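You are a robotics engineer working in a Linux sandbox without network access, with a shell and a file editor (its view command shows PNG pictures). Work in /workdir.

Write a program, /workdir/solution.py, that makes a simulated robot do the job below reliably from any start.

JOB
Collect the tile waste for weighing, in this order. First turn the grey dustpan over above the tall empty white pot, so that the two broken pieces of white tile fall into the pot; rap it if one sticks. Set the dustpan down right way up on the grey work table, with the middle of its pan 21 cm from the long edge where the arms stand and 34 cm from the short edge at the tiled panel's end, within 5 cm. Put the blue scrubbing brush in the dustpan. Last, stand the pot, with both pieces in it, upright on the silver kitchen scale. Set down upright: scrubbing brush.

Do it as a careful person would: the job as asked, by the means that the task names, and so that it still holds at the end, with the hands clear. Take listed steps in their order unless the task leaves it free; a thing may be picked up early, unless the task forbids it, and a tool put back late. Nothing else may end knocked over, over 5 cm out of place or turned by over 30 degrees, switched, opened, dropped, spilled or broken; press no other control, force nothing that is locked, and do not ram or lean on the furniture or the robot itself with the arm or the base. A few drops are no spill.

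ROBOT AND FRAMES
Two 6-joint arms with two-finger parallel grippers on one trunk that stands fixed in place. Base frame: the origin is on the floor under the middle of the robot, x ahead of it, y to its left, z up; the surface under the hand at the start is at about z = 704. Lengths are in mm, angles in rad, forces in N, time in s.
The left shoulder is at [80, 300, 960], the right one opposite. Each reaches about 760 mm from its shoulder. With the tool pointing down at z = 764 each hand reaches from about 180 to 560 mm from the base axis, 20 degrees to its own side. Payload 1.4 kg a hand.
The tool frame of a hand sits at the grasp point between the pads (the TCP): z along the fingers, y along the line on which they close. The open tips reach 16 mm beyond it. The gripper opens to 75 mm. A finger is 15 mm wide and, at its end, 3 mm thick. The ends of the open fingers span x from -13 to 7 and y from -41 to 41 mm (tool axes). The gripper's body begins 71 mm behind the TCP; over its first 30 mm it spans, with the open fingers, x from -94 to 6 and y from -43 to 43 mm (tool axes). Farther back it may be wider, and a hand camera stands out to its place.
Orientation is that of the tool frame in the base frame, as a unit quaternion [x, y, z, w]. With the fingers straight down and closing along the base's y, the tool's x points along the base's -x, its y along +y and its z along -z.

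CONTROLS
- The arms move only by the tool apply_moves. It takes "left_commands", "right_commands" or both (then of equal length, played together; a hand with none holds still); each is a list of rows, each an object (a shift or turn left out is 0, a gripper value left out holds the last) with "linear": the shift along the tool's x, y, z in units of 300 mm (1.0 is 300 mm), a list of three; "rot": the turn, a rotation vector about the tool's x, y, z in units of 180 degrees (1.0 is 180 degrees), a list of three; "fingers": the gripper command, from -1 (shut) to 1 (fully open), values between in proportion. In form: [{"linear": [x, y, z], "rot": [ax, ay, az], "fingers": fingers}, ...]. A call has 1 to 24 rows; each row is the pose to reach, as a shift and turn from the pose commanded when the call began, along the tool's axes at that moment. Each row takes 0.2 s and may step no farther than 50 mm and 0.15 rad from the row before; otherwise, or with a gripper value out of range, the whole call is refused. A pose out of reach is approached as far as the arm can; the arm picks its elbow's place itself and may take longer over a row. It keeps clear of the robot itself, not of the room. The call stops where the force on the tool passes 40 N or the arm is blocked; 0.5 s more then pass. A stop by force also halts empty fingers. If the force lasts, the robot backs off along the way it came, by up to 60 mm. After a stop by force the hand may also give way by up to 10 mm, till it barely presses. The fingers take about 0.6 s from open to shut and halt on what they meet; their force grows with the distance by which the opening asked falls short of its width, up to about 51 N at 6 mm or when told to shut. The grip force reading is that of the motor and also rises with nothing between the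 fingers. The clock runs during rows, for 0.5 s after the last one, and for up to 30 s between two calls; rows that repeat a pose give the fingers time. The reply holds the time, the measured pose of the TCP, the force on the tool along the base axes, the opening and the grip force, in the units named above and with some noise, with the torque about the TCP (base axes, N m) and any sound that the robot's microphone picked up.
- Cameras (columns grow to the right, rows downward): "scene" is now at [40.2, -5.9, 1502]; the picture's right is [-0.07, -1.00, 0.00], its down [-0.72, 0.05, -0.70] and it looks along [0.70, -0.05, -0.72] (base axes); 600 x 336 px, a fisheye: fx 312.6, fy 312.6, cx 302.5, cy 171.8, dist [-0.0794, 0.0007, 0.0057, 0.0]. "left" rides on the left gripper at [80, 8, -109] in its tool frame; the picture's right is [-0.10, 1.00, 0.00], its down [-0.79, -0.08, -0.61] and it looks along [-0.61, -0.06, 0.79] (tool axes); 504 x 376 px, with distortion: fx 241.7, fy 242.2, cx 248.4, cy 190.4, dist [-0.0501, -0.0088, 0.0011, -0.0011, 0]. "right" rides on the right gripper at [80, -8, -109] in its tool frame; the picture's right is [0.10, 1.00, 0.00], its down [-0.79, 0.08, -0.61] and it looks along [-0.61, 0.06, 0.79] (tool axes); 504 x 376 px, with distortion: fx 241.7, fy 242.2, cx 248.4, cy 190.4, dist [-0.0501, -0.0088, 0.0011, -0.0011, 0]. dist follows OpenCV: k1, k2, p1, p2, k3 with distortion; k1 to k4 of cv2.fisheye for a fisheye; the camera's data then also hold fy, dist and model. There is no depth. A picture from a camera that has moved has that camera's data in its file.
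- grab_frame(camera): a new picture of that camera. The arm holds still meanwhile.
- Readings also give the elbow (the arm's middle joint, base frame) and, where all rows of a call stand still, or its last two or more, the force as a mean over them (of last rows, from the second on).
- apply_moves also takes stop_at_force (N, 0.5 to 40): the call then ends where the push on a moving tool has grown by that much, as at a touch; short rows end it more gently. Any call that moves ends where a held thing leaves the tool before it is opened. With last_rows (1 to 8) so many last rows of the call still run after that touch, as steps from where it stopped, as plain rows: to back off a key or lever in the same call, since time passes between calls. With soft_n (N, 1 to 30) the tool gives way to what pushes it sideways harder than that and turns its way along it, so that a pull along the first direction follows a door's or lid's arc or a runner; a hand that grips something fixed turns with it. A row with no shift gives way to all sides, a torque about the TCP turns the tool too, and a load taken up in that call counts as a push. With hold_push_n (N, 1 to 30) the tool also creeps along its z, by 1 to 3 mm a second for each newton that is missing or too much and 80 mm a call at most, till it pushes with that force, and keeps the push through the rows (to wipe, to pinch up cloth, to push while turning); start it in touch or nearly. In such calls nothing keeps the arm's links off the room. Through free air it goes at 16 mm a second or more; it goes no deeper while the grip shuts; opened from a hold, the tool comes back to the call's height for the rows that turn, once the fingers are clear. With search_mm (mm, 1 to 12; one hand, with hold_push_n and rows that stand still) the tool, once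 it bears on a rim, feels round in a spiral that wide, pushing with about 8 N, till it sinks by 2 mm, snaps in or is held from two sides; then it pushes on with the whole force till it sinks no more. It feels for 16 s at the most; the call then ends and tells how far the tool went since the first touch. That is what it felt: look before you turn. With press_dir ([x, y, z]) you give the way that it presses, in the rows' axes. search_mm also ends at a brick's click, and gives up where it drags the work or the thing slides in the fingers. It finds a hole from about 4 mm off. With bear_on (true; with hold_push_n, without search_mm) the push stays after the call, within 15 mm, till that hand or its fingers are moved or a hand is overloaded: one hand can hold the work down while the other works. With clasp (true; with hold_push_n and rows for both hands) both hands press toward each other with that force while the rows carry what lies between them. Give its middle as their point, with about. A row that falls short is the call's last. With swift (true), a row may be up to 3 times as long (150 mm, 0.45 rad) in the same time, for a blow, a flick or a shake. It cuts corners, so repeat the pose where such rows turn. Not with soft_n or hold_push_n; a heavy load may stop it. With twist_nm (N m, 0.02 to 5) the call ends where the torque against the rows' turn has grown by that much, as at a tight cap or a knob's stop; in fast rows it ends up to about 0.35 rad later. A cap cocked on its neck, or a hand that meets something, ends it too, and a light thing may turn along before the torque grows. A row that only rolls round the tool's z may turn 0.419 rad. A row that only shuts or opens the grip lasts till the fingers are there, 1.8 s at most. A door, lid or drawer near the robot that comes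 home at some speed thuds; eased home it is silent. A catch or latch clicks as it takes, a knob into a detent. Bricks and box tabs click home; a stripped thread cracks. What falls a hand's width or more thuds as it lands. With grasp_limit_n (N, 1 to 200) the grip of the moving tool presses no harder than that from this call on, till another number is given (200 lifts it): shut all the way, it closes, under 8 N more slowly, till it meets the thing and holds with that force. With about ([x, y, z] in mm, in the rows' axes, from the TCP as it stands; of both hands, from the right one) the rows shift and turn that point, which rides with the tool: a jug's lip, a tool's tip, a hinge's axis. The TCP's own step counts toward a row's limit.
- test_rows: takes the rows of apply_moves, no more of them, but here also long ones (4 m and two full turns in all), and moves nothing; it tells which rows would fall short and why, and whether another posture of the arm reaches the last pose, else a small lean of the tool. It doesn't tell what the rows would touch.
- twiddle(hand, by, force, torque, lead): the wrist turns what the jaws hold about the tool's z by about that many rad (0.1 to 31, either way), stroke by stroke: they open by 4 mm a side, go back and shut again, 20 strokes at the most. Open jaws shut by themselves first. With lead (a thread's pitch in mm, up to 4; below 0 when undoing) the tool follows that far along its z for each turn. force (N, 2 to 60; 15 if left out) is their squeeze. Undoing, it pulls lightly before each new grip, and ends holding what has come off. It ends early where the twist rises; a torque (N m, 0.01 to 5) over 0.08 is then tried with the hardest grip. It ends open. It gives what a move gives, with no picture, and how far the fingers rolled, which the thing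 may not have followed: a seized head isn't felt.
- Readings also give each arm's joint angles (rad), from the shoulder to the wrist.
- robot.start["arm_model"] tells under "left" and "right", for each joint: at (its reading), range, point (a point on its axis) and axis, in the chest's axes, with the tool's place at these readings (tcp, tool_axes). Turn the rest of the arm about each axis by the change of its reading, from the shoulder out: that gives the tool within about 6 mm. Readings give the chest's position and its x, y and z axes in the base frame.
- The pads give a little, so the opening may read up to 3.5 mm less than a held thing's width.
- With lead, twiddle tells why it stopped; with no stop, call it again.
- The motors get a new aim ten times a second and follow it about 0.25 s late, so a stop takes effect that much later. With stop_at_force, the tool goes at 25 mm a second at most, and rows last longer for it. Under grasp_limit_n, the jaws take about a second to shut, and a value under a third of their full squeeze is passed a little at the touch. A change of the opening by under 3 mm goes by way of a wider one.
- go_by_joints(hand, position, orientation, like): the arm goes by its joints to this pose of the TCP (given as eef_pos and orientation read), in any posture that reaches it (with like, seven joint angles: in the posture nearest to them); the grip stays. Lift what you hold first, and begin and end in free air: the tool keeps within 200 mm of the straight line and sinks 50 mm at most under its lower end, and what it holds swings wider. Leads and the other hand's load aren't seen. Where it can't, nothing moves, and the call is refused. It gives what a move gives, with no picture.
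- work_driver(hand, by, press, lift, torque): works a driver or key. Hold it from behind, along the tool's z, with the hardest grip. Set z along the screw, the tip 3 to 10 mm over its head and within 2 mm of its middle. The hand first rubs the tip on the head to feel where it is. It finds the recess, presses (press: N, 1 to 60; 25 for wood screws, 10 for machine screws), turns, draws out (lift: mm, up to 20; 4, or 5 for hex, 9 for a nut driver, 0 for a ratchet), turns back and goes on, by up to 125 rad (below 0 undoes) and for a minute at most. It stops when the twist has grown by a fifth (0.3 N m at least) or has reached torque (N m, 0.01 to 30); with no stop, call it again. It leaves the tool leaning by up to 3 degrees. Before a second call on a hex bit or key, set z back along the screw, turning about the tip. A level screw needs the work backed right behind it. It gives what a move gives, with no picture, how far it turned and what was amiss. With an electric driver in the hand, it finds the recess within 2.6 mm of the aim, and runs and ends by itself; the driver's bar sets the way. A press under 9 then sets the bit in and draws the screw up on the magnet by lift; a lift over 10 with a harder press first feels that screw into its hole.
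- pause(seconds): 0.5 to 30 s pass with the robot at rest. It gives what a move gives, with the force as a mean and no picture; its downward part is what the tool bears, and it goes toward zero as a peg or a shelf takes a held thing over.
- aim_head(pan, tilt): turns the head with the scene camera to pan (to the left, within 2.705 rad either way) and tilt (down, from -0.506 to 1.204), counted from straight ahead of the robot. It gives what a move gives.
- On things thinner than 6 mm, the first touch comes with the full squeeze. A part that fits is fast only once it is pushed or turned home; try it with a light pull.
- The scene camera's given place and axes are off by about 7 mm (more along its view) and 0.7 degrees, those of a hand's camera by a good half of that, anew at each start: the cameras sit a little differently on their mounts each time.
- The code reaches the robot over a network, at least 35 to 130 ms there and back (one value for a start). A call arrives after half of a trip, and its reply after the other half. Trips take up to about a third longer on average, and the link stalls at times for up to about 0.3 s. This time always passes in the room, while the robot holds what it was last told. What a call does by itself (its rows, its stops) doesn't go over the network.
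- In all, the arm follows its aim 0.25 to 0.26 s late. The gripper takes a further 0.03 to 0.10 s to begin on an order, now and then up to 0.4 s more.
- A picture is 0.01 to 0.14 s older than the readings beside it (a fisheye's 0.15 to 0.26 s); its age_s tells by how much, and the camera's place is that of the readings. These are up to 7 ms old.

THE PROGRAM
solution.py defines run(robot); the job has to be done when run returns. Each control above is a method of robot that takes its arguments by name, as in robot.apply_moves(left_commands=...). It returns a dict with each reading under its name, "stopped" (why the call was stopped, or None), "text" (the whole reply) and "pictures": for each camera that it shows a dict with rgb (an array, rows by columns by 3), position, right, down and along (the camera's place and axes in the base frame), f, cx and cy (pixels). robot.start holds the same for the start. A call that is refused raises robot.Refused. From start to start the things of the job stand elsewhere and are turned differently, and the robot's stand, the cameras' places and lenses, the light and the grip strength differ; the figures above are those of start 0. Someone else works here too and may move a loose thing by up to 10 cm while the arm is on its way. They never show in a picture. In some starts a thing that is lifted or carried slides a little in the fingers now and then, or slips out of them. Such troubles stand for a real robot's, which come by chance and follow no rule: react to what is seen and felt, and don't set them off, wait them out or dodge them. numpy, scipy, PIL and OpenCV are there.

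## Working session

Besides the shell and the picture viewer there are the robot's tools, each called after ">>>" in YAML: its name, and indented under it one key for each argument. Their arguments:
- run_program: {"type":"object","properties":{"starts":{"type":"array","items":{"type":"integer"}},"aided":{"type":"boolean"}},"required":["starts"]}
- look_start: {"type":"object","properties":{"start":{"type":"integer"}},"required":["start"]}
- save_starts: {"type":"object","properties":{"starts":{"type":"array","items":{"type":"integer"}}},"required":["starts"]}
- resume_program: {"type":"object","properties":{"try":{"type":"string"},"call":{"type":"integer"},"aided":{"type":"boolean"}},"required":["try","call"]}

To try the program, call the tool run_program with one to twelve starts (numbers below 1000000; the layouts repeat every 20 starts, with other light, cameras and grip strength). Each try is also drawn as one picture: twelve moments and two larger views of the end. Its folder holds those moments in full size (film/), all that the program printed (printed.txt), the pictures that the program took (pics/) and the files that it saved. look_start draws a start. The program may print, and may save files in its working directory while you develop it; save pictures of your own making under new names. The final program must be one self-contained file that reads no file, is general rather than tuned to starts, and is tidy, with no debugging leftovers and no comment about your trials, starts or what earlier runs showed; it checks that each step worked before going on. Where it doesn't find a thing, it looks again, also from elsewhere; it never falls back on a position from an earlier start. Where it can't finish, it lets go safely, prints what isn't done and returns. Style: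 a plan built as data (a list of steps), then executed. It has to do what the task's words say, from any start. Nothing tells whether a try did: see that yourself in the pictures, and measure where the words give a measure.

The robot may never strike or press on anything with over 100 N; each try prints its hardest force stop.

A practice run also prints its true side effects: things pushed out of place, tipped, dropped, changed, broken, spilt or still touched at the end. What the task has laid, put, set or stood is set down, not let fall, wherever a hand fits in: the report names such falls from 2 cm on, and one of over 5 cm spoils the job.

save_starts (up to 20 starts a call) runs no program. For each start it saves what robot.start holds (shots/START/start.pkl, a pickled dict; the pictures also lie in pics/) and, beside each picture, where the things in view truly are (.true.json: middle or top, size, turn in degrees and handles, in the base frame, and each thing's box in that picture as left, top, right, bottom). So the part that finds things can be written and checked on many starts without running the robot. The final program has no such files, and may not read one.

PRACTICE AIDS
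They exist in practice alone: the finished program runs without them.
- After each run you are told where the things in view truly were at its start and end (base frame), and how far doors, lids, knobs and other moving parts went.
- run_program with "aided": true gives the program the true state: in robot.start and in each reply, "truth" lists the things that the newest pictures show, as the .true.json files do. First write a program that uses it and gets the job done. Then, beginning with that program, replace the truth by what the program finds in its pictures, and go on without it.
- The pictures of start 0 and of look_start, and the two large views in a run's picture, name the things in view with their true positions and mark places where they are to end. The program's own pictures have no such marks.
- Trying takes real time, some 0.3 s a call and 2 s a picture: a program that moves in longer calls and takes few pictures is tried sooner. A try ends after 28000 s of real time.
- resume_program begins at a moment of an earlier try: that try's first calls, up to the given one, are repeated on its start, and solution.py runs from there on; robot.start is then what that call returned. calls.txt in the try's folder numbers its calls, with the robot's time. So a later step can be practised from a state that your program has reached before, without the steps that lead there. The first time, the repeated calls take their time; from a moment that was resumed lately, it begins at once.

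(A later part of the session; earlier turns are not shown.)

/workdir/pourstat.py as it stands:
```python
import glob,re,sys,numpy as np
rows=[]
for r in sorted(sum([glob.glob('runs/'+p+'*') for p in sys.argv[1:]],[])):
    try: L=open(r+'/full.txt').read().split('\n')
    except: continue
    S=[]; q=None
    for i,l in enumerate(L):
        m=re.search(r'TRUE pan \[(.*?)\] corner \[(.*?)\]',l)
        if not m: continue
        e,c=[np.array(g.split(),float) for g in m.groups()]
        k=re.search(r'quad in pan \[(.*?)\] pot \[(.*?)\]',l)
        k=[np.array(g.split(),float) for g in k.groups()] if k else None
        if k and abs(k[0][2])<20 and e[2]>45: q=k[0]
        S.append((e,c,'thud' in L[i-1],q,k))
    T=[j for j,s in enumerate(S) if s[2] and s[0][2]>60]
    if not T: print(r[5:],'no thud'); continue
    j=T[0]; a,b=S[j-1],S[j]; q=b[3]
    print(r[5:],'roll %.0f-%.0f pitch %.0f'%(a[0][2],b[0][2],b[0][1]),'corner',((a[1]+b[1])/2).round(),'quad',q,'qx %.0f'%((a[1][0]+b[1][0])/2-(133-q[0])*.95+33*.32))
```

>>> run_program:
  starts: [180,181,182,183,184,185,186,187,188,189,190,191]
  aided: true

```text
start 180: the program ran to its end; ended at 288 s after 112 calls; force stops 0; side effects: scrubbing brush was let fall 3 cm into its place; picture: runs/037_start180/film.png
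truly, at the start (base frame, mm): dustpan middle [442.0, 205.0, 736.0], turned 0.0 degrees; mixing pot middle [442.0, -35.0, 769.0], turned -3.0 degrees; broken tile piece middle [550.0, 162.0, 714.0], turned -90.0 degrees; broken tile piece middle [462.0, 170.0, 711.0], turned -90.0 degrees; work table front strip top [380.0, -20.0, 704.0], turned -90.0 degrees; scrubbing brush middle [342.0, 474.0, 746.0], turned -160.0 degrees; dustpan top [480.0, 205.0, 709.0], turned 0.0 degrees; kitchen scale pan top [398.0, -265.0, 722.0], turned -90.0 degrees; kitchen scale middle [380.0, -265.0, 713.0], turned -90.0 degrees; kitchen scale tare button middle [294.0, -320.0, 723.0], slid to -0.0 (shut 0.0, open 2.0); rubber mallet middle [600.0, -175.0, 733.0], turned -87.0 degrees; tiling sponge middle [630.0, 475.0, 727.0]; notched spreader middle [600.0, -574.0, 739.0], turned -86.0 degrees; suction lifter middle [380.0, -690.0, 760.0], turned -90.0 degrees
truly, at the end (base frame, mm): dustpan middle [417.0, 236.0, 736.0], turned -1.0 degrees; mixing pot middle [453.0, -48.0, 769.0], turned -7.0 degrees; broken tile piece middle [465.0, -59.0, 712.0], turned -127.0 degrees; work table front strip top [380.0, -20.0, 704.0], turned -90.0 degrees; scrubbing brush middle [408.0, 403.0, 776.0], turned -98.0 degrees; dustpan top [454.0, 235.0, 709.0], turned -1.0 degrees; kitchen scale pan top [398.0, -265.0, 722.0], turned -90.0 degrees; lifter lever middle [359.0, -690.0, 766.0], turned to 48.0 degrees (shut 48.0, open 0.0); suction lifter middle [380.0, -690.0, 760.0], turned -90.0 degrees; grout float middle [380.0, -870.0, 739.0], turned -98.0 degrees
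truly, parts that move: kitchen scale tare button slides from 0 (shut) to 2 (open) mm: -0 at the start, -0 to -0 on the way, -0 at the end; lifter lever turns from 48 (shut) to 0 (open) degrees: 48 at the start, 48 to 48 on the way, 48 at the end
forced slip 17 [-44. 138.  63.]
Trouble: the brush left the fingers.
Trouble: the brush is not where it was.
Trouble: the brush is not where it was.
Trouble: the brush is not where it was.
Trouble: the brush is not where it was.
Trouble: the brush is not where it was.
Trouble: the brush is not where it was.
Trouble: the brush is not where it was.
Not done: put the brush in the dustpan; stand the pot on the scale

start 181: the program ran to its end; ended at 302 s after 172 calls; force stops 0; side effects: none; picture: runs/037_start181/film.png
truly, at the start (base frame, mm): dustpan middle [542.0, 70.0, 736.0], turned 0.0 degrees; mixing pot middle [516.0, -196.0, 769.0], turned -126.0 degrees; broken tile piece middle [650.0, 27.0, 714.0], turned -90.0 degrees; broken tile piece middle [562.0, 35.0, 711.0], turned -90.0 degrees; work table front strip top [480.0, -70.0, 704.0], turned -90.0 degrees; scrubbing brush middle [520.0, 443.0, 746.0], turned 116.0 degrees; dustpan top [580.0, 70.0, 709.0], turned 0.0 degrees; kitchen scale pan top [498.0, -400.0, 722.0], turned -90.0 degrees; kitchen scale middle [480.0, -400.0, 713.0], turned -90.0 degrees; kitchen scale tare button middle [394.0, -455.0, 723.0], slid to -0.0 (shut 0.0, open 2.0); rubber mallet middle [700.0, -310.0, 733.0], turned -87.0 degrees; tiling sponge middle [730.0, 425.0, 727.0]
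truly, at the end (base frame, mm): dustpan middle [512.0, 192.0, 736.0], turned 0.0 degrees; mixing pot middle [504.0, -410.0, 787.0], turned -151.0 degrees; work table front strip top [480.0, -70.0, 704.0], turned -90.0 degrees; scrubbing brush middle [551.0, 200.0, 750.0], turned 90.0 degrees; dustpan top [549.0, 193.0, 709.0], turned 0.0 degrees; kitchen scale pan top [498.0, -400.0, 722.0], turned -90.0 degrees; kitchen scale tare button middle [394.0, -455.0, 723.0], slid to -0.0 (shut 0.0, open 2.0); lifter lever middle [459.0, -740.0, 766.0], turned to 48.0 degrees (shut 48.0, open 0.0); suction lifter middle [480.0, -740.0, 760.0], turned -90.0 degrees; kitchen scale middle [480.0, -400.0, 713.0], turned -90.0 degrees
truly, parts that move: kitchen scale tare button slides from 0 (shut) to 2 (open) mm: -0 at the start, -0 to -0 on the way, -0 at the end; lifter lever turns from 48 (shut) to 0 (open) degrees: 48 at the start, 48 to 48 on the way, 48 at the end
forced slip -4 [-44. 117.  63.]
Trouble: the brush left the fingers.
Trouble: the brush left the fingers.
Trouble: the brush left the fingers.
Done.

start 182: the program ran to its end; ended at 238 s after 131 calls; force stops 0; side effects: none; picture: runs/037_start182/film.png
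truly, at the start (base frame, mm): dustpan middle [442.0, 148.0, 736.0], turned 0.0 degrees; mixing pot middle [438.0, -151.0, 769.0], turned 176.0 degrees; broken tile piece middle [550.0, 105.0, 714.0], turned -90.0 degrees; broken tile piece middle [462.0, 113.0, 711.0], turned -90.0 degrees; work table front strip top [380.0, -70.0, 704.0], turned -90.0 degrees; scrubbing brush middle [320.0, 444.0, 746.0], turned -31.0 degrees; dustpan top [480.0, 148.0, 709.0], turned 0.0 degrees; kitchen scale pan top [398.0, -322.0, 722.0], turned -90.0 degrees; kitchen scale middle [380.0, -322.0, 713.0], turned -90.0 degrees; kitchen scale tare button middle [294.0, -377.0, 723.0], slid to -0.0 (shut 0.0, open 2.0); rubber mallet middle [600.0, -232.0, 733.0], turned -87.0 degrees; tiling sponge middle [630.0, 425.0, 727.0]; notched spreader middle [600.0, -624.0, 739.0], turned -86.0 degrees
truly, at the end (base frame, mm): dustpan middle [431.0, 192.0, 736.0], turned 0.0 degrees; mixing pot middle [411.0, -331.0, 787.0], turned 146.0 degrees; work table front strip top [380.0, -70.0, 704.0], turned -90.0 degrees; scrubbing brush middle [469.0, 186.0, 750.0], turned -89.0 degrees; dustpan top [469.0, 192.0, 709.0], turned 0.0 degrees; lifter lever middle [359.0, -740.0, 766.0], turned to 48.0 degrees (shut 48.0, open 0.0); suction lifter middle [380.0, -740.0, 760.0], turned -90.0 degrees; kitchen scale middle [380.0, -322.0, 713.0], turned -90.0 degrees
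truly, parts that move: kitchen scale tare button slides from 0 (shut) to 2 (open) mm: -0 at the start, -0 to -0 on the way, -0 at the end; lifter lever turns from 48 (shut) to 0 (open) degrees: 48 at the start, 48 to 48 on the way, 48 at the end
Trouble: the brush left the fingers.
forced slip 24 [-44. 147.  63.]
Trouble: the brush left the fingers.
Done.

start 183: the program ran to its end; ended at 257 s after 150 calls; force stops 0; side effects: none; picture: runs/037_start183/film.png
truly, at the start (base frame, mm): dustpan middle [542.0, 15.0, 736.0], turned 0.0 degrees; mixing pot middle [500.0, -222.0, 769.0], turned 32.0 degrees; broken tile piece middle [650.0, -28.0, 714.0], turned -90.0 degrees; broken tile piece middle [562.0, -20.0, 711.0], turned -90.0 degrees; work table front strip top [480.0, -120.0, 704.0], turned -90.0 degrees; scrubbing brush middle [478.0, 392.0, 746.0], turned -26.0 degrees; dustpan top [580.0, 15.0, 709.0], turned 0.0 degrees; kitchen scale pan top [498.0, -455.0, 722.0], turned -90.0 degrees; kitchen scale middle [480.0, -455.0, 713.0], turned -90.0 degrees; kitchen scale tare button middle [394.0, -510.0, 723.0], slid to -0.0 (shut 0.0, open 2.0); rubber mallet middle [700.0, -365.0, 733.0], turned -87.0 degrees; tiling sponge middle [730.0, 375.0, 727.0]
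truly, at the end (base frame, mm): dustpan middle [525.0, 143.0, 736.0], turned 0.0 degrees; mixing pot middle [511.0, -465.0, 787.0], turned -19.0 degrees; broken tile piece middle [579.0, -320.0, 708.0], turned 5.0 degrees; work table front strip top [480.0, -120.0, 704.0], turned -90.0 degrees; scrubbing brush middle [580.0, 143.0, 750.0], turned -90.0 degrees; dustpan top [562.0, 143.0, 709.0], turned 0.0 degrees; kitchen scale pan top [498.0, -455.0, 722.0], turned -90.0 degrees; kitchen scale tare button middle [394.0, -510.0, 723.0], slid to -0.0 (shut 0.0, open 2.0); kitchen scale middle [480.0, -455.0, 713.0], turned -90.0 degrees; lifter lever middle [459.0, -790.0, 766.0], turned to 48.0 degrees (shut 48.0, open 0.0); suction lifter middle [480.0, -790.0, 760.0], turned -90.0 degrees
truly, parts that move: kitchen scale tare button slides from 0 (shut) to 2 (open) mm: -0 at the start, -0 to -0 on the way, -0 at the end; lifter lever turns from 48 (shut) to 0 (open) degrees: 48 at the start, 48 to 48 on the way, 48 at the end
forced slip -50 [-44.  72.  63.]
Trouble: the brush left the fingers.
Not done: a piece of tile lies on the table, not in the pot

start 184: the program ran to its end; ended at 351 s after 165 calls; force stops 0; side effects: brush tipped; scrubbing brush was let fall 4 cm into its place; picture: runs/037_start184/film.png
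truly, at the start (base frame, mm): dustpan middle [476.0, 150.0, 736.0], turned 0.0 degrees; mixing pot middle [442.0, -82.0, 769.0], turned 146.0 degrees; broken tile piece middle [584.0, 107.0, 714.0], turned -90.0 degrees; broken tile piece middle [496.0, 115.0, 711.0], turned -90.0 degrees; work table front strip top [380.0, -20.0, 704.0], turned -90.0 degrees; scrubbing brush middle [354.0, 495.0, 746.0], turned 179.0 degrees; dustpan top [514.0, 150.0, 709.0], turned 0.0 degrees; kitchen scale pan top [432.0, -320.0, 722.0], turned -90.0 degrees; kitchen scale middle [414.0, -320.0, 713.0], turned -90.0 degrees; kitchen scale tare button middle [328.0, -375.0, 723.0], slid to -0.0 (shut 0.0, open 2.0); rubber mallet middle [634.0, -230.0, 733.0], turned -87.0 degrees; tiling sponge middle [630.0, 475.0, 727.0]; notched spreader middle [600.0, -574.0, 739.0], turned -86.0 degrees; suction lifter middle [380.0, -690.0, 760.0], turned -90.0 degrees
truly, at the end (base frame, mm): dustpan middle [414.0, 231.0, 736.0], turned -1.0 degrees; mixing pot middle [443.0, -88.0, 769.0], turned 141.0 degrees; broken tile piece middle [446.0, -91.0, 712.0], turned -133.0 degrees; work table front strip top [380.0, -20.0, 704.0], turned -90.0 degrees; scrubbing brush middle [472.0, 442.0, 730.0], turned -115.0 degrees; dustpan top [452.0, 231.0, 709.0], turned -1.0 degrees; kitchen scale pan top [432.0, -320.0, 722.0], turned -90.0 degrees; lifter lever middle [359.0, -690.0, 766.0], turned to 48.0 degrees (shut 48.0, open 0.0); suction lifter middle [380.0, -690.0, 760.0], turned -90.0 degrees; kitchen scale tare button middle [328.0, -375.0, 723.0], slid to -0.0 (shut 0.0, open 2.0); grout float middle [380.0, -870.0, 739.0], turned -98.0 degrees; kitchen scale middle [414.0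, -320.0, 713.0], turned -90.0 degrees; notched spreader middle [600.0, -574.0, 739.0], turned -86.0 degrees
truly, parts that move: kitchen scale tare button slides from 0 (shut) to 2 (open) mm: -0 at the start, -0 to -0 on the way, -0 at the end; lifter lever turns from 48 (shut) to 0 (open) degrees: 48 at the start, 48 to 48 on the way, 48 at the end
forced slip 64 [-44. 187.  63.]
Trouble: the brush left the fingers.
Trouble: the brush is not to be seen.
Trouble: the brush is not to be seen.
Trouble: the brush is not to be seen.
Trouble: the brush is not to be seen.
Trouble: the brush is not to be seen.
Trouble: the brush is not to be seen.
Trouble: the brush is not to be seen.
Not done: put the brush in the dustpan; stand the pot on the scale

start 185: the program ran to its end; ended at 319 s after 183 calls; force stops 0; side effects: none; picture: runs/037_start185/film.png
truly, at the start (base frame, mm): dustpan middle [442.0, 256.0, 736.0], turned 0.0 degrees; mixing pot middle [429.0, -19.0, 769.0], turned -42.0 degrees; broken tile piece middle [550.0, 213.0, 714.0], turned -90.0 degrees; broken tile piece middle [462.0, 221.0, 711.0], turned -90.0 degrees; work table front strip top [380.0, -20.0, 704.0], turned -90.0 degrees; scrubbing brush middle [503.0, 505.0, 746.0], turned 85.0 degrees; dustpan top [480.0, 256.0, 709.0], turned 0.0 degrees; kitchen scale pan top [398.0, -214.0, 722.0], turned -90.0 degrees; kitchen scale middle [380.0, -214.0, 713.0], turned -90.0 degrees; kitchen scale tare button middle [294.0, -269.0, 723.0], slid to -0.0 (shut 0.0, open 2.0); rubber mallet middle [600.0, -124.0, 733.0], turned -87.0 degrees; tiling sponge middle [630.0, 475.0, 727.0]; notched spreader middle [600.0, -574.0, 739.0], turned -86.0 degrees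; lifter lever middle [359.0, -690.0, 766.0], turned to 48.0 degrees (shut 48.0, open 0.0); suction lifter middle [380.0, -690.0, 760.0], turned -90.0 degrees
truly, at the end (base frame, mm): dustpan middle [418.0, 243.0, 736.0], turned 0.0 degrees; mixing pot middle [407.0, -218.0, 787.0], turned -77.0 degrees; broken tile piece middle [404.0, -213.0, 737.0], turned -100.0 degrees; work table front strip top [380.0, -20.0, 704.0], turned -90.0 degrees; scrubbing brush middle [454.0, 252.0, 750.0], turned 90.0 degrees; dustpan top [456.0, 243.0, 709.0], turned 0.0 degrees; lifter lever middle [359.0, -690.0, 766.0], turned to 48.0 degrees (shut 48.0, open 0.0); suction lifter middle [380.0, -690.0, 760.0], turned -90.0 degrees; grout float middle [380.0, -870.0, 739.0], turned -98.0 degrees; notched spreader middle [600.0, -574.0, 739.0], turned -86.0 degrees
truly, parts that move: kitchen scale tare button slides from 0 (shut) to 2 (open) mm: -0 at the start, -0 to -0 on the way, -0 at the end; lifter lever turns from 48 (shut) to 0 (open) degrees: 48 at the start, 48 to 48 on the way, 48 at the end
forced slip -8 [-44. 115.  63.]
Trouble: the brush left the fingers.
Trouble: the brush is not where it was.
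Trouble: the brush is not where it was.
Trouble: the brush is not where it was.
Trouble: the brush is not where it was.
Done.

start 186: the program ran to its end; ended at 282 s after 139 calls; force stops 0; side effects: none; picture: runs/037_start186/film.png
truly, at the start (base frame, mm): dustpan middle [542.0, 197.0, 736.0], turned 0.0 degrees; mixing pot middle [498.0, -72.0, 769.0], turned 143.0 degrees; broken tile piece middle [650.0, 154.0, 714.0], turned -90.0 degrees; broken tile piece middle [562.0, 162.0, 711.0], turned -90.0 degrees; work table front strip top [480.0, -70.0, 704.0], turned -90.0 degrees; scrubbing brush middle [509.0, 456.0, 746.0], turned 118.0 degrees; dustpan top [580.0, 197.0, 709.0], turned 0.0 degrees; kitchen scale pan top [498.0, -273.0, 722.0], turned -90.0 degrees; kitchen scale tare button middle [394.0, -328.0, 723.0], slid to -0.0 (shut 0.0, open 2.0); kitchen scale middle [480.0, -273.0, 713.0], turned -90.0 degrees; rubber mallet middle [700.0, -183.0, 733.0], turned -87.0 degrees; tiling sponge middle [730.0, 425.0, 727.0]
truly, at the end (base frame, mm): dustpan middle [515.0, 187.0, 736.0], turned 0.0 degrees; mixing pot middle [510.0, -279.0, 787.0], turned 118.0 degrees; work table front strip top [480.0, -70.0, 704.0], turned -90.0 degrees; scrubbing brush middle [570.0, 188.0, 750.0], turned 89.0 degrees; dustpan top [553.0, 187.0, 709.0], turned 0.0 degrees; lifter lever middle [459.0, -740.0, 766.0], turned to 48.0 degrees (shut 48.0, open 0.0); suction lifter middle [480.0, -740.0, 760.0], turned -90.0 degrees
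truly, parts that move: kitchen scale tare button slides from 0 (shut) to 2 (open) mm: -0 at the start, -0 to -0 on the way, -0 at the end; lifter lever turns from 48 (shut) to 0 (open) degrees: 48 at the start, 48 to 48 on the way, 48 at the end
forced slip 17 [-44. 139.  63.]
Trouble: the brush left the fingers.
Trouble: the brush is not where it was.
Trouble: the brush is not where it was.
Trouble: the brush is not where it was.
Done.

start 187: the program ran to its end; ended at 217 s after 125 calls; force stops 0; side effects: none; picture: runs/037_start187/film.png
truly, at the start (base frame, mm): dustpan middle [475.0, 100.0, 736.0], turned 0.0 degrees; mixing pot middle [436.0, -132.0, 769.0], turned 167.0 degrees; broken tile piece middle [583.0, 57.0, 714.0], turned -90.0 degrees; broken tile piece middle [495.0, 65.0, 711.0], turned -90.0 degrees; work table front strip top [380.0, -70.0, 704.0], turned -90.0 degrees; scrubbing brush middle [329.0, 386.0, 746.0], turned -167.0 degrees; dustpan top [513.0, 100.0, 709.0], turned 0.0 degrees; kitchen scale pan top [431.0, -370.0, 722.0], turned -90.0 degrees; kitchen scale middle [413.0, -370.0, 713.0], turned -90.0 degrees; kitchen scale tare button middle [327.0, -425.0, 723.0], slid to -0.0 (shut 0.0, open 2.0); rubber mallet middle [633.0, -280.0, 733.0], turned -87.0 degrees; tiling sponge middle [630.0, 425.0, 727.0]; notched spreader middle [600.0, -624.0, 739.0], turned -86.0 degrees
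truly, at the end (base frame, mm): dustpan middle [420.0, 184.0, 736.0], turned 0.0 degrees; mixing pot middle [439.0, -378.0, 787.0], turned 130.0 degrees; work table front strip top [380.0, -70.0, 704.0], turned -90.0 degrees; scrubbing brush middle [459.0, 189.0, 750.0], turned -91.0 degrees; dustpan top [458.0, 184.0, 709.0], turned 0.0 degrees; lifter lever middle [359.0, -740.0, 766.0], turned to 48.0 degrees (shut 48.0, open 0.0); suction lifter middle [380.0, -740.0, 760.0], turned -90.0 degrees; kitchen scale middle [413.0, -370.0, 713.0], turned -90.0 degrees; notched spreader middle [600.0, -624.0, 739.0], turned -86.0 degrees; grout float middle [380.0, -920.0, 739.0], turned -98.0 degrees
truly, parts that move: kitchen scale tare button slides from 0 (shut) to 2 (open) mm: -0 at the start, -0 to -0 on the way, -0 at the end; lifter lever turns from 48 (shut) to 0 (open) degrees: 48 at the start, 48 to 48 on the way, 48 at the end
forced slip 66 [-44. 170.  63.]
Trouble: the brush left the fingers.
Done.

start 188: the program ran to its end; ended at 261 s after 150 calls; force stops 0; side effects: none; picture: runs/037_start188/film.png
truly, at the start (base frame, mm): dustpan middle [507.0, 50.0, 736.0], turned 0.0 degrees; mixing pot middle [448.0, -222.0, 769.0], turned 39.0 degrees; broken tile piece middle [615.0, 7.0, 714.0], turned -90.0 degrees; broken tile piece middle [527.0, 15.0, 711.0], turned -90.0 degrees; work table front strip top [480.0, -120.0, 704.0], turned -90.0 degrees; scrubbing brush middle [554.0, 377.0, 746.0], turned 155.0 degrees; dustpan top [545.0, 50.0, 709.0], turned 0.0 degrees; kitchen scale pan top [463.0, -420.0, 722.0], turned -90.0 degrees; kitchen scale middle [445.0, -420.0, 713.0], turned -90.0 degrees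; kitchen scale tare button middle [359.0, -475.0, 723.0], slid to -0.0 (shut 0.0, open 2.0); rubber mallet middle [665.0, -330.0, 733.0], turned -87.0 degrees; tiling sponge middle [730.0, 375.0, 727.0]
truly, at the end (base frame, mm): dustpan middle [510.0, 139.0, 736.0], turned 1.0 degrees; mixing pot middle [466.0, -426.0, 787.0], turned 15.0 degrees; work table front strip top [480.0, -120.0, 704.0], turned -90.0 degrees; scrubbing brush middle [554.0, 141.0, 750.0], turned 91.0 degrees; dustpan top [548.0, 139.0, 709.0], turned 1.0 degrees; kitchen scale pan top [463.0, -420.0, 722.0], turned -90.0 degrees; kitchen scale tare button middle [359.0, -475.0, 723.0], slid to -0.0 (shut 0.0, open 2.0); kitchen scale middle [445.0, -420.0, 713.0], turned -90.0 degrees; lifter lever middle [459.0, -790.0, 766.0], turned to 48.0 degrees (shut 48.0, open 0.0); suction lifter middle [480.0, -790.0, 760.0], turned -90.0 degrees
truly, parts that move: kitchen scale tare button slides from 0 (shut) to 2 (open) mm: -0 at the start, -0 to -0 on the way, -0 at the end; lifter lever turns from 48 (shut) to 0 (open) degrees: 48 at the start, 48 to 48 on the way, 48 at the end
Trouble: the pot is not where it was.
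forced slip -10 [-44. 110.  63.]
Trouble: the brush left the fingers.
Done.

start 189: the program ran to its end; ended at 334 s after 192 calls; force stops 2, the hardest at 40 N; side effects: none; picture: runs/037_start189/film.png
truly, at the start (base frame, mm): dustpan middle [527.0, 100.0, 736.0], turned 0.0 degrees; mixing pot middle [522.0, -185.0, 769.0], turned 5.0 degrees; broken tile piece middle [635.0, 57.0, 714.0], turned -90.0 degrees; broken tile piece middle [547.0, 65.0, 711.0], turned -90.0 degrees; work table front strip top [430.0, -70.0, 704.0], turned -90.0 degrees; scrubbing brush middle [413.0, 446.0, 746.0], turned 59.0 degrees; dustpan top [565.0, 100.0, 709.0], turned 0.0 degrees; kitchen scale pan top [483.0, -370.0, 722.0], turned -90.0 degrees; kitchen scale middle [465.0, -370.0, 713.0], turned -90.0 degrees; kitchen scale tare button middle [379.0, -425.0, 723.0], slid to -0.0 (shut 0.0, open 2.0); rubber mallet middle [685.0, -280.0, 733.0], turned -87.0 degrees; tiling sponge middle [680.0, 425.0, 727.0]; notched spreader middle [650.0, -624.0, 739.0], turned -86.0 degrees
truly, at the end (base frame, mm): dustpan middle [472.0, 193.0, 736.0], turned 0.0 degrees; mixing pot middle [495.0, -380.0, 787.0], turned -16.0 degrees; work table front strip top [430.0, -70.0, 704.0], turned -90.0 degrees; scrubbing brush middle [518.0, 197.0, 750.0], turned 90.0 degrees; dustpan top [510.0, 193.0, 709.0], turned 0.0 degrees; lifter lever middle [409.0, -740.0, 766.0], turned to 48.0 degrees (shut 48.0, open 0.0); suction lifter middle [430.0, -740.0, 760.0], turned -90.0 degrees; kitchen scale middle [465.0, -370.0, 713.0], turned -90.0 degrees
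truly, parts that move: kitchen scale tare button slides from 0 (shut) to 2 (open) mm: -0 at the start, -0 to -0 on the way, -0 at the end; lifter lever turns from 48 (shut) to 0 (open) degrees: 48 at the start, 48 to 48 on the way, 48 at the end
Trouble: the pot is not where it was.
Trouble: the pot is not where it was.
Trouble: the right arm was stopped: stopped in row 2 (right hand): the force on the tool passed its limit at 40 N (the readings are from after the stop); the commanded pose is now the measured one.
Trouble: the pot is not where it was.
Trouble: the right arm was stopped: stopped in row 2 (right hand): the force on the tool passed its limit at 40 N (the readings are from after the stop); the commanded pose is now the measured one.
forced slip 40 [-44. 161.  63.]
Trouble: the brush left the fingers.
Done.

start 190: the program ran to its end; ended at 330 s after 149 calls; force stops 0; side effects: brush tipped; picture: runs/037_start190/film.png
truly, at the start (base frame, mm): dustpan middle [492.0, 84.0, 736.0], turned 0.0 degrees; mixing pot middle [493.0, -184.0, 769.0], turned -103.0 degrees; broken tile piece middle [600.0, 41.0, 714.0], turned -90.0 degrees; broken tile piece middle [512.0, 49.0, 711.0], turned -90.0 degrees; work table front strip top [430.0, -120.0, 704.0], turned -90.0 degrees; scrubbing brush middle [445.0, 402.0, 746.0], turned -156.0 degrees; dustpan top [530.0, 84.0, 709.0], turned 0.0 degrees; kitchen scale pan top [448.0, -386.0, 722.0], turned -90.0 degrees; kitchen scale middle [430.0, -386.0, 713.0], turned -90.0 degrees; kitchen scale tare button middle [344.0, -441.0, 723.0], slid to -0.0 (shut 0.0, open 2.0); rubber mallet middle [650.0, -296.0, 733.0], turned -87.0 degrees; tiling sponge middle [680.0, 375.0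, 727.0]
truly, at the end (base frame, mm): dustpan middle [465.0, 143.0, 736.0], turned -1.0 degrees; mixing pot middle [442.0, -136.0, 769.0], turned -111.0 degrees; broken tile piece middle [432.0, -147.0, 719.0], turned -101.0 degrees; scrubbing brush middle [578.0, 386.0, 730.0], turned -32.0 degrees; dustpan top [503.0, 143.0, 709.0], turned -1.0 degrees; kitchen scale pan top [448.0, -386.0, 722.0], turned -90.0 degrees; kitchen scale tare button middle [344.0, -441.0, 723.0], slid to -0.0 (shut 0.0, open 2.0); lifter lever middle [409.0, -790.0, 766.0], turned to 48.0 degrees (shut 48.0, open 0.0); kitchen scale middle [430.0, -386.0, 713.0], turned -90.0 degrees; suction lifter middle [430.0, -790.0, 760.0], turned -90.0 degrees
truly, parts that move: kitchen scale tare button slides from 0 (shut) to 2 (open) mm: -0 at the start, -0 to -0 on the way, -0 at the end; lifter lever turns from 48 (shut) to 0 (open) degrees: 48 at the start, 48 to 48 on the way, 48 at the end
forced slip 58 [-44. 177.  63.]
Trouble: the brush left the fingers.
Trouble: the brush is not where it was.
Trouble: the brush is not where it was.
Trouble: the brush is not where it was.
Trouble: the brush is not where it was.
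Trouble: the brush is not where it was.
Trouble: the brush is not where it was.
Trouble: the brush is not where it was.
Not done: put the brush in the dustpan; stand the pot on the scale

start 191: the program ran to its end; ended at 302 s after 115 calls; force stops 0; side effects: scrubbing brush was let fall 4 cm into its place; picture: runs/037_start191/film.png
truly, at the start (base frame, mm): dustpan middle [492.0, 197.0, 736.0], turned 0.0 degrees; mixing pot middle [478.0, -55.0, 769.0], turned -155.0 degrees; broken tile piece middle [600.0, 154.0, 714.0], turned -90.0 degrees; broken tile piece middle [512.0, 162.0, 711.0], turned -90.0 degrees; work table front strip top [430.0, -20.0, 704.0], turned -90.0 degrees; scrubbing brush middle [388.0, 485.0, 746.0], turned 135.0 degrees; dustpan top [530.0, 197.0, 709.0], turned 0.0 degrees; kitchen scale pan top [448.0, -273.0, 722.0], turned -90.0 degrees; kitchen scale tare button middle [344.0, -328.0, 723.0], slid to -0.0 (shut 0.0, open 2.0); kitchen scale middle [430.0, -273.0, 713.0], turned -90.0 degrees; rubber mallet middle [650.0, -183.0, 733.0], turned -87.0 degrees; tiling sponge middle [680.0, 475.0, 727.0]; notched spreader middle [650.0, -574.0, 739.0], turned -86.0 degrees; lifter lever middle [409.0, -690.0, 766.0], turned to 48.0 degrees (shut 48.0, open 0.0); suction lifter middle [430.0, -690.0, 760.0], turned -90.0 degrees
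truly, at the end (base frame, mm): dustpan middle [467.0, 238.0, 736.0], turned -1.0 degrees; mixing pot middle [481.0, -57.0, 769.0], turned -155.0 degrees; broken tile piece middle [493.0, -57.0, 719.0], turned -93.0 degrees; work table front strip top [430.0, -20.0, 704.0], turned -90.0 degrees; scrubbing brush middle [464.0, 287.0, 772.0], turned 91.0 degrees; dustpan top [505.0, 237.0, 709.0], turned -1.0 degrees; kitchen scale pan top [448.0, -273.0, 722.0], turned -90.0 degrees; lifter lever middle [409.0, -690.0, 766.0], turned to 48.0 degrees (shut 48.0, open 0.0); suction lifter middle [430.0, -690.0, 760.0], turned -90.0 degrees; grout float middle [430.0, -870.0, 739.0], turned -98.0 degrees
truly, parts that move: kitchen scale tare button slides from 0 (shut) to 2 (open) mm: -0 at the start, -0 to -0 on the way, -0 at the end; lifter lever turns from 48 (shut) to 0 (open) degrees: 48 at the start, 48 to 48 on the way, 48 at the end
Trouble: the brush is not where it was.
forced slip -32 [-44.  91.  63.]
Trouble: the brush left the fingers.
Trouble: the brush is not where it was.
Trouble: the brush is not where it was.
Trouble: the brush is not where it was.
Trouble: the brush is not where it was.
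Trouble: the brush is not where it was.
Trouble: the brush is not where it was.
Not done: put the brush in the dustpan; stand the pot on the scale
```

```bash
cd /workdir && python3 chk.py 037; python3 pourstat.py 037; python3 tiltstat.py 037; grep -n "tip_pan\|TRUE\|pieces" runs/037_start183/full.txt | cut -c1-210 | head -60
```

```text
037_start180 in [ 30.  37. 133.] pan[  4. -15.] br[-46. 168.  67.]t27 pot[ 55. 217.  47.] q 0.71 0.48 0.16 9 reach 0 | forced slip 17 [-44 138 63] brush left the fingers. brush is not where it was. brush is not where it was. brush is not where it was. brush is not where it was. brush is not where it was. brush is not where it was. brush is not where it was. Not done: put the brush in the dustpan; stand the pot on the scale
037_start181 in in pan[-1. -7.] br[ 2.  7. 41.]t0 pot[  6. -10.  65.] q 0.68 0.52 0.22 0.85 reach 0 | forced slip -4 [-44 117 63] brush left the fingers. brush left the fingers. brush left the fingers. Done.
037_start182 in in pan[19. -8.] br[ 0. -6. 41.]t0 pot[13. -9. 65.] q 0.68 0.53 0.71 0.9 reach 0 | brush left the fingers. forced slip 24 [-44 147 63] brush left the fingers. Done.
037_start183 in [ 68. 145. -79.] pan[12. -7.] br[18.  0. 41.]t0 pot[ 13. -10.  65.] q 0.72 0.55 0.61 0.7 reach 1 | forced slip -50 [-44 72 63] brush left the fingers. Not done: a piece of tile lies on the table, not in the pot
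037_start184 in [ 93. -58. -61.] pan[  2. -19.] br[ 20. 211.  21.]t106 pot[ 11. 232.  47.] q 0.68 0.49 0.64 9 reach 0 | forced slip 64 [-44 187 63] brush left the fingers. brush is not to be seen. brush is not to be seen. brush is not to be seen. brush is not to be seen. brush is not to be seen. brush is not to be seen. brush is not to be seen. Not done: put the brush in the dustpan; stand the pot on the scale
037_start185 in in pan[ 6. -7.] br[-2.  9. 41.]t0 pot[ 9. -4. 65.] q 0.68 0.45 0.16 0.85 reach 0 | forced slip -8 [-44 115 63] brush left the fingers. brush is not where it was. brush is not where it was. brush is not where it was. brush is not where it was. Done.
037_start186 in in pan[  3. -13.] br[17.  1. 41.]t0 pot[12. -6. 65.] q 0.18 0.52 0.16 0.83 reach 1 | forced slip 17 [-44 139 63] brush left the fingers. brush is not where it was. brush is not where it was. brush is not where it was. Done.
037_start187 in in pan[  8. -16.] br[ 1.  5. 41.]t0 pot[ 8. -8. 65.] q 0.67 0.5 0.36 0.87 reach 1 | forced slip 66 [-44 170 63] brush left the fingers. Done.
037_start188 in in pan[ -2. -11.] br[ 6.  2. 41.]t0 pot[ 3. -6. 65.] q 0.71 0.11 0.29 0.78 reach 0 | pot is not where it was. forced slip -10 [-44 110 63] brush left the fingers. Done.
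037_start189 in in pan[10. -7.] br[ 8.  4. 41.]t0 pot[ 12. -10.  65.] q 0.64 0.09 0.15 0.86 reach 16 | pot is not where it was. pot is not where it was. right arm was stopped: stopped in row 2 (right hand): the force on the tool passed its limit at 40 N (the readings are from after the stop); the commanded pose is now the measured one. pot is not where it was. right arm was stopped: stopped in row 2 (right hand): the force on the tool passed its limit at 40 N (the readings are from after the stop); the commanded pose is now the measured one. forced slip 40 [-44 161 63] brush left the fingers. Done.
037_start190 in in pan[ 3. -7.] br[ 75. 243.  21.]t106 pot[ -6. 250.  47.] q 0.69 0.5 0.29 9 reach 0 | forced slip 58 [-44 177 63] brush left the fingers. brush is not where it was. brush is not where it was. brush is not where it was. brush is not where it was. brush is not where it was. brush is not where it was. brush is not where it was. Not done: put the brush in the dustpan; stand the pot on the scale
037_start191 [-87.  32. 123.] in pan[  5. -13.] br[-41.  50.  63.]t20 pot[ 33. 216.  47.] q 0.7 0.56 0.13 9 reach 0 | brush is not where it was. forced slip -32 [-44 91 63] brush left the fingers. brush is not where it was. brush is not where it was. brush is not where it was. brush is not where it was. brush is not where it was. brush is not where it was. Not done: put the brush in the dustpan; stand the pot on the scale
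037_start180 no thud
037_start181 roll 95-102 pitch 22 corner [46. 52. 22.] quad [ 63. -89.  10.] qx -10
037_start182 roll 93-101 pitch 21 corner [53. 44. 23.] quad [ 63. -89.   8.] qx -3
037_start183 roll 95-103 pitch 21 corner [65. 62. 19.] quad [ 62. -89.   8.] qx 8
037_start184 no thud
037_start185 roll 93-101 pitch 23 corner [42. 45. 12.] quad [ 62. -89.   9.] qx -15
037_start186 roll 96-104 pitch 24 corner [56. 58. 25.] quad [ 63. -88.   8.] qx 0
037_start187 roll 96-104 pitch 23 corner [60. 60. 32.] quad [ 62. -89.   9.] qx 3
037_start188 roll 96-104 pitch 21 corner [57. 58. 14.] quad [ 64. -88.   9.] qx 2
037_start189 roll 94-102 pitch 23 corner [47. 48. 30.] quad [ 63. -90.   7.] qx -9
037_start190 roll 94-102 pitch 20 corner [49. 48. 25.] quad [ 65. -88.   9.] qx -5
037_start191 no thud
037_start180 level  26 12  18 30  22 r30  71 r52  50 r72  18 r87  22 r96  13 r103  26 r110  16 r118  20
037_start181 level  34 12  20 30  25 r30  69 r52  45 r72  29 r87  27 r96  24 r103  21 r110  20 r118  18
037_start182 level  29 12  17 30  25 r30  67 r52  36 r72  22 r87   6 r96  27 r103  19 r110   8 r118   7
037_start183 level  33 12  23 30  29 r30  74 r52  51 r72  18 r87  21 r96  17 r103  35 r110  31 r118  41
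037_start184 level  29 12  21 30  27 r30  72 r52  46 r72  35 r87  32 r96  23 r103  28 r110  22 r118  33
037_start185 level  27 12  26 30  20 r30  67 r52  51 r72  33 r87  26 r96   8 r103  16 r110  20 r118  18
037_start186 level  20 12  28 30  30 r30  75 r52  49 r72  27 r87  23 r96  28 r103  31 r110  35 r118  24
037_start187 level  29 12  28 30  35 r30  77 r52  59 r72  27 r87  30 r96  33 r103  43 r110  38 r118  29
037_start188 level  29 12  18 30  21 r30  71 r52  42 r72  24 r87  17 r96  12 r103  23 r110  24 r118   9
037_start189 level  40 12  27 30  29 r30  75 r52  48 r72  33 r87  17 r96  31 r103  30 r110  24 r118  25
037_start190 level  40 12  28 30  28 r30  77 r52  53 r72  37 r87  34 r96  16 r103  37 r110  24 r118  24
037_start191 level  15 12  25 30  36 r30  66 r52  39 r72  38 r87  38 r96  35 r103  51 r110  48 r118  49
11:    pieces [[68.0, -36.0, 9.0], [-12.0, -37.0, 9.0]]
43:    pieces [[68.0, -36.0, 9.0], [-12.0, -36.0, 9.0]]
69:      TRUE pan [-0.6 1.5 1.2] corner [281 64 -101] tri in pan [70 -41 13] pot [219 145 -86] quad in pan [-17 -36 9] pot [131 150 -87]
71:      TRUE pan [0.6 1 0.3] corner [284 65 36] tri in pan [70 -42 10] pot [221 146 46] quad in pan [-17 -35 7] pot [134 153 45]
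75:  84.4 l empty_pan/tip_pan/carry/move 8 [354 83 922.7] [-43.1 -43.7 8.6] w 2.6 F [4 -3 -2] lag [0 -18 18 -5 -3 -1] ease 0.76 0.75 
76:      TRUE pan [-35.3 1.1 2.8] corner [-36 -76 33] tri in pan [70 -41 9] pot [-99 5 46] quad in pan [-17 -35 7] pot [-185 11 46]
77:  PIC 12 scene empty_pan/tip_pan/aim/sight_load ustpan [279 -4 907] t3 | ng pot [421 -159 769] t0 | brush [478 392 746] t0 | tri [343 -98 880] t4 | quad [276 -43 880] t3
80:  85.9 l empty_pan/tip_pan/settle/move 1 [351.7 77.4 922.8] [-40.6 -43.3 4.5] w 2.6 F [-5 2 -4] lag [4 -18 16 -5 -2 -0] ease 0.78 0.79 
81:      TRUE pan [-36.2 1.9 0.5] corner [-37 -88 42] tri in pan [69 -41 10] pot [-100 -7 54] quad in pan [-17 -35 8] pot [-186 -1 55]
82:  87.4 l empty_pan/tip_pan/carry/move 4 [365.9 71.6 947.5] [-38.6 -32.7 3 ] w 2.6 F [-4 2 -6] lag [1 -17 11 -4 -2 -0] ease 0.98 1.02 
83:      TRUE pan [-35.3 12.6 2.9] corner [-29 -81 35] tri in pan [69 -41 13] pot [-88 -0 64] quad in pan [-17 -36 9] pot [-173 5 80]
84:  PIC 13 scene empty_pan/tip_pan/aim/sight_load ustpan [291 -18 942] t13 | ng pot [421 -159 769] t0 | brush [478 392 746] t0 | tri [349 -108 898] t9 | quad [283 -55 914] t12
87:  88.9 l empty_pan/tip_pan/settle/move 1 [369.2 70.5 942.1] [-38.5 -33.3 2.7] w 2.6 F [-1 -1 -1] lag [-1 -15 5 -4 -1 -1] ease 1.01 1.06 
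88:      TRUE pan [-34.5 11.8 -2.2] corner [-22 -79 43] tri in pan [69 -42 8] pot [-84 2 60] quad in pan [-18 -35 6] pot [-170 9 76]
89:  89.8 l empty_pan/tip_pan/settle/move 1 [367.1 72 933.4] [-39.1 -32.2 2.3] w 2.6 F [-1 1 -2] lag [-2 -15 7 -4 -1 -1] ease 1.02 1.07 
90:      TRUE pan [-35.5 13 -0.3] corner [-29 -81 29] tri in pan [70 -42 10] pot [-89 -1 52] quad in pan [-18 -35 8] pot [-175 6 69]
91:  93.5 l empty_pan/tip_pan/carry/move 15 [392.8 53.7 972.7] [-38.6 -16.1 1.1] w 2.6 F [-9 7 -7] lag [-5 -11 5 -3 -0 -1] ease 0.41 0.43 
92:      TRUE pan [-35.5 29.2 -0.7] corner [-23 -85 31] tri in pan [234 -35 -117] pot [7 0 -122] quad in pan [66 -30 9] pot [-78 7 70]
93:  95.4 l empty_pan/tip_pan/carry/move 6 [386.2 78.1 935.2] [-43.6 -30.2 2.5] w 2.6 F [3 -3 -2] lag [-2 -14 11 -4 -2 -1] ease 0.96 1.01 
94:      TRUE pan [-39.7 14.9 -1.2] corner [-34 -84 27] tri in pan [212 -34 -131] pot [7 1 -122] quad in pan [66 -31 8] pot [-98 7 50]
95:  98.2 l empty_pan/tip_pan/carry/move 11 [513.9 40.9 1065.4] [-73.9 -29 35.4] w 2.6 F [-8 7 -10] lag [-3 -13 12 -2 -2 -1] ease 0.42 0.43 
96:      TRUE pan [-49.6 8.1 26.9] corner [45 -2 60] tri in pan [121 -202 -166] pot [7 2 -122] quad in pan [62 -89 8] pot [-23 24 91]
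97: 100.7 l empty_pan/tip_pan/carry/move 9 [494.5 -25.7 1118 ] [-93.4 -15.4 55.5] w 2.6 F [-1 3 -4] lag [-4 -9 19 -3 -3 -0] ease 0.36 0.39 
98:      TRUE pan [-59.2 11.2 50.1] corner [41 2 32] tri in pan [129 -242 -101] pot [7 3 -122] quad in pan [63 -89 10] pot [-22 16 76]
99:  PIC 14 scene empty_pan/tip_pan/aim/sight_load ustpan [421 -39 1010] t51 | ng pot [426 -157 769] t0 | brush [478 392 746] t0 | tri [432 -161 712] t0 | quad [429 -130 910] t51
102: 102.3 l empty_pan/tip_pan/settle/move 1 [492 -22.1 1120.8] [-91.1 -15.1 56.3] w 2.6 F [-4 5 -8] lag [-7 -7 21 -3 -3 -0] ease 0.36 0.38 
103:      TRUE pan [-56.5 10.7 51.2] corner [45 10 33] tri in pan [124 -251 -94] pot [7 3 -122] quad in pan [62 -90 9] pot [-19 24 76]
106:    pieces [[66.0, -89.0, 9.0]]
107: 105.0 l empty_pan/tip_pan/carry/move 8 [483.4 -67.6 1143.2] [-102.7 -1.5 69.8] w 2.6 F [2 -0 -3] lag [-10 -2 27 -4 -4 -0] ease 0.55 0.59 
108:      TRUE pan [-63.7 13.1 70.4] corner [52 50 18] tri in pan [120 -275 -5] pot [6 4 -122] quad in pan [62 -89 9] pot [-9 54 67]
109:  PIC 16 scene empty_pan/tip_pan/aim/sight_load ustpan [443 -53 1013] t71 | ng pot [426 -157 769] t0 | brush [478 392 746] t0 | tri [432 -161 712] t0 | quad [470 -125 901] t71
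111: 106.2 l empty_pan/tip_pan/settle/move 1 [482.9 -65.5 1146.2] [-102.6 -1.6 70.7] w 2.6 F [4 -5 1] lag [-11 -0 29 -3 -4 -0] ease 0.58 0.62 
112:      TRUE pan [-63.9 12.5 71.5] corner [53 53 22] tri in pan [118 -280 0] pot [6 4 -122] quad in pan [62 -90 8] pot [-9 57 69]
113: 108.1 l empty_pan/tip_pan/carry/move 6 [432.4 -104.4 1170.3] [-101.9 9.1 81.6] w 2.6 F [-1 4 -2] lag [-10 -3 11 -2 -2 -0] ease 0.52 0.49 
114:      TRUE pan [-61.5 13.4 87.9] corner [67 65 42] tri in pan [112 -298 56] pot [6 3 -122] quad in pan [62 -89 8] pot [6 59 91]
115:  PIC 17 scene empty_pan/tip_pan/aim/sight_load ustpan [426 -77 1035] t88 | ng pot [426 -157 769] t0 | brush [478 392 746] t0 | tri [432 -161 712] t0
117: 109.5 l empty_pan/tip_pan/settle/move 2 [430.1 -102.1 1151 ] [-100.9 9.7 79.2] w 2.6 F [1 -2 0] lag [-10 -3 9 -2 -2 0] ease 0.58 0.56 
118:      TRUE pan [-59.8 15.5 85.8] corner [54 59 18] tri in pan [125 -273 46] pot [6 3 -122]
119: 111.4 l empty_pan/tip_pan/carry/move 6 [402.9 -136.2 1143.8] [-97 17.2 82.9] w 2.6 F [-5 14 -6] lag [-11 -2 14 -2 -2 0] ease 0.42 0.39 
120:      TRUE pan [-54.6 18.5 95.3] corner [60 60 12] tri in pan [125 -260 71] pot [7 3 -122]
121: 113.9 l empty_pan/tip_pan/carry/move 9 [390.2 -168.5 1151.7] [-94.1 24.2 85.9] w 2.6 F [-3 8 -4] lag [-13 -3 8 -1 -1 0] ease 0.24 0.21 heard: thud, thud
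122:      TRUE pan [-50.6 21 102.9] corner [70 63 26] tri in pan [128 -265 96] pot [7 2 -122]
123: 116.5 l empty_pan/tip_pan/carry/move 9 [378.4 -203.3 1141.5] [-93.2 31.5 87.2] w 2.6 F [-3 16 -5] lag [-13 -2 7 -1 -1 0] ease 0.07 0.03 
124:      TRUE pan [-47.9 25.5 110 ] corner [71 59 22] tri in pan [137 -250 109] pot [7 2 -122]
125: 118.4 l empty_pan/tip_pan/carry/move 7 [376.2 -230.1 1145.1] [-96.2 37 85.4] w 2.6 F [0 2 -0] lag [-12 -9 -3 2 -1 -1] ease 0.01 -0.05 left hand out of reach, approached as far as the arm can: row 5 (row 5:
126:      TRUE pan [-48.1 29.2 113.1] corner [75 52 32] tri in pan [149 -257 113] pot [7 2 -122]
128:      TRUE pan [-32.7 10.4 9.4] corner [-11 -16 35] tri in pan [178 -132 -151] pot [6 -1 -122]
130:      TRUE pan [-32.6 7.1 0.6] corner [-31 -30 38] tri in pan [190 -94 -154] pot [6 -1 -122]
133:    pieces []
```

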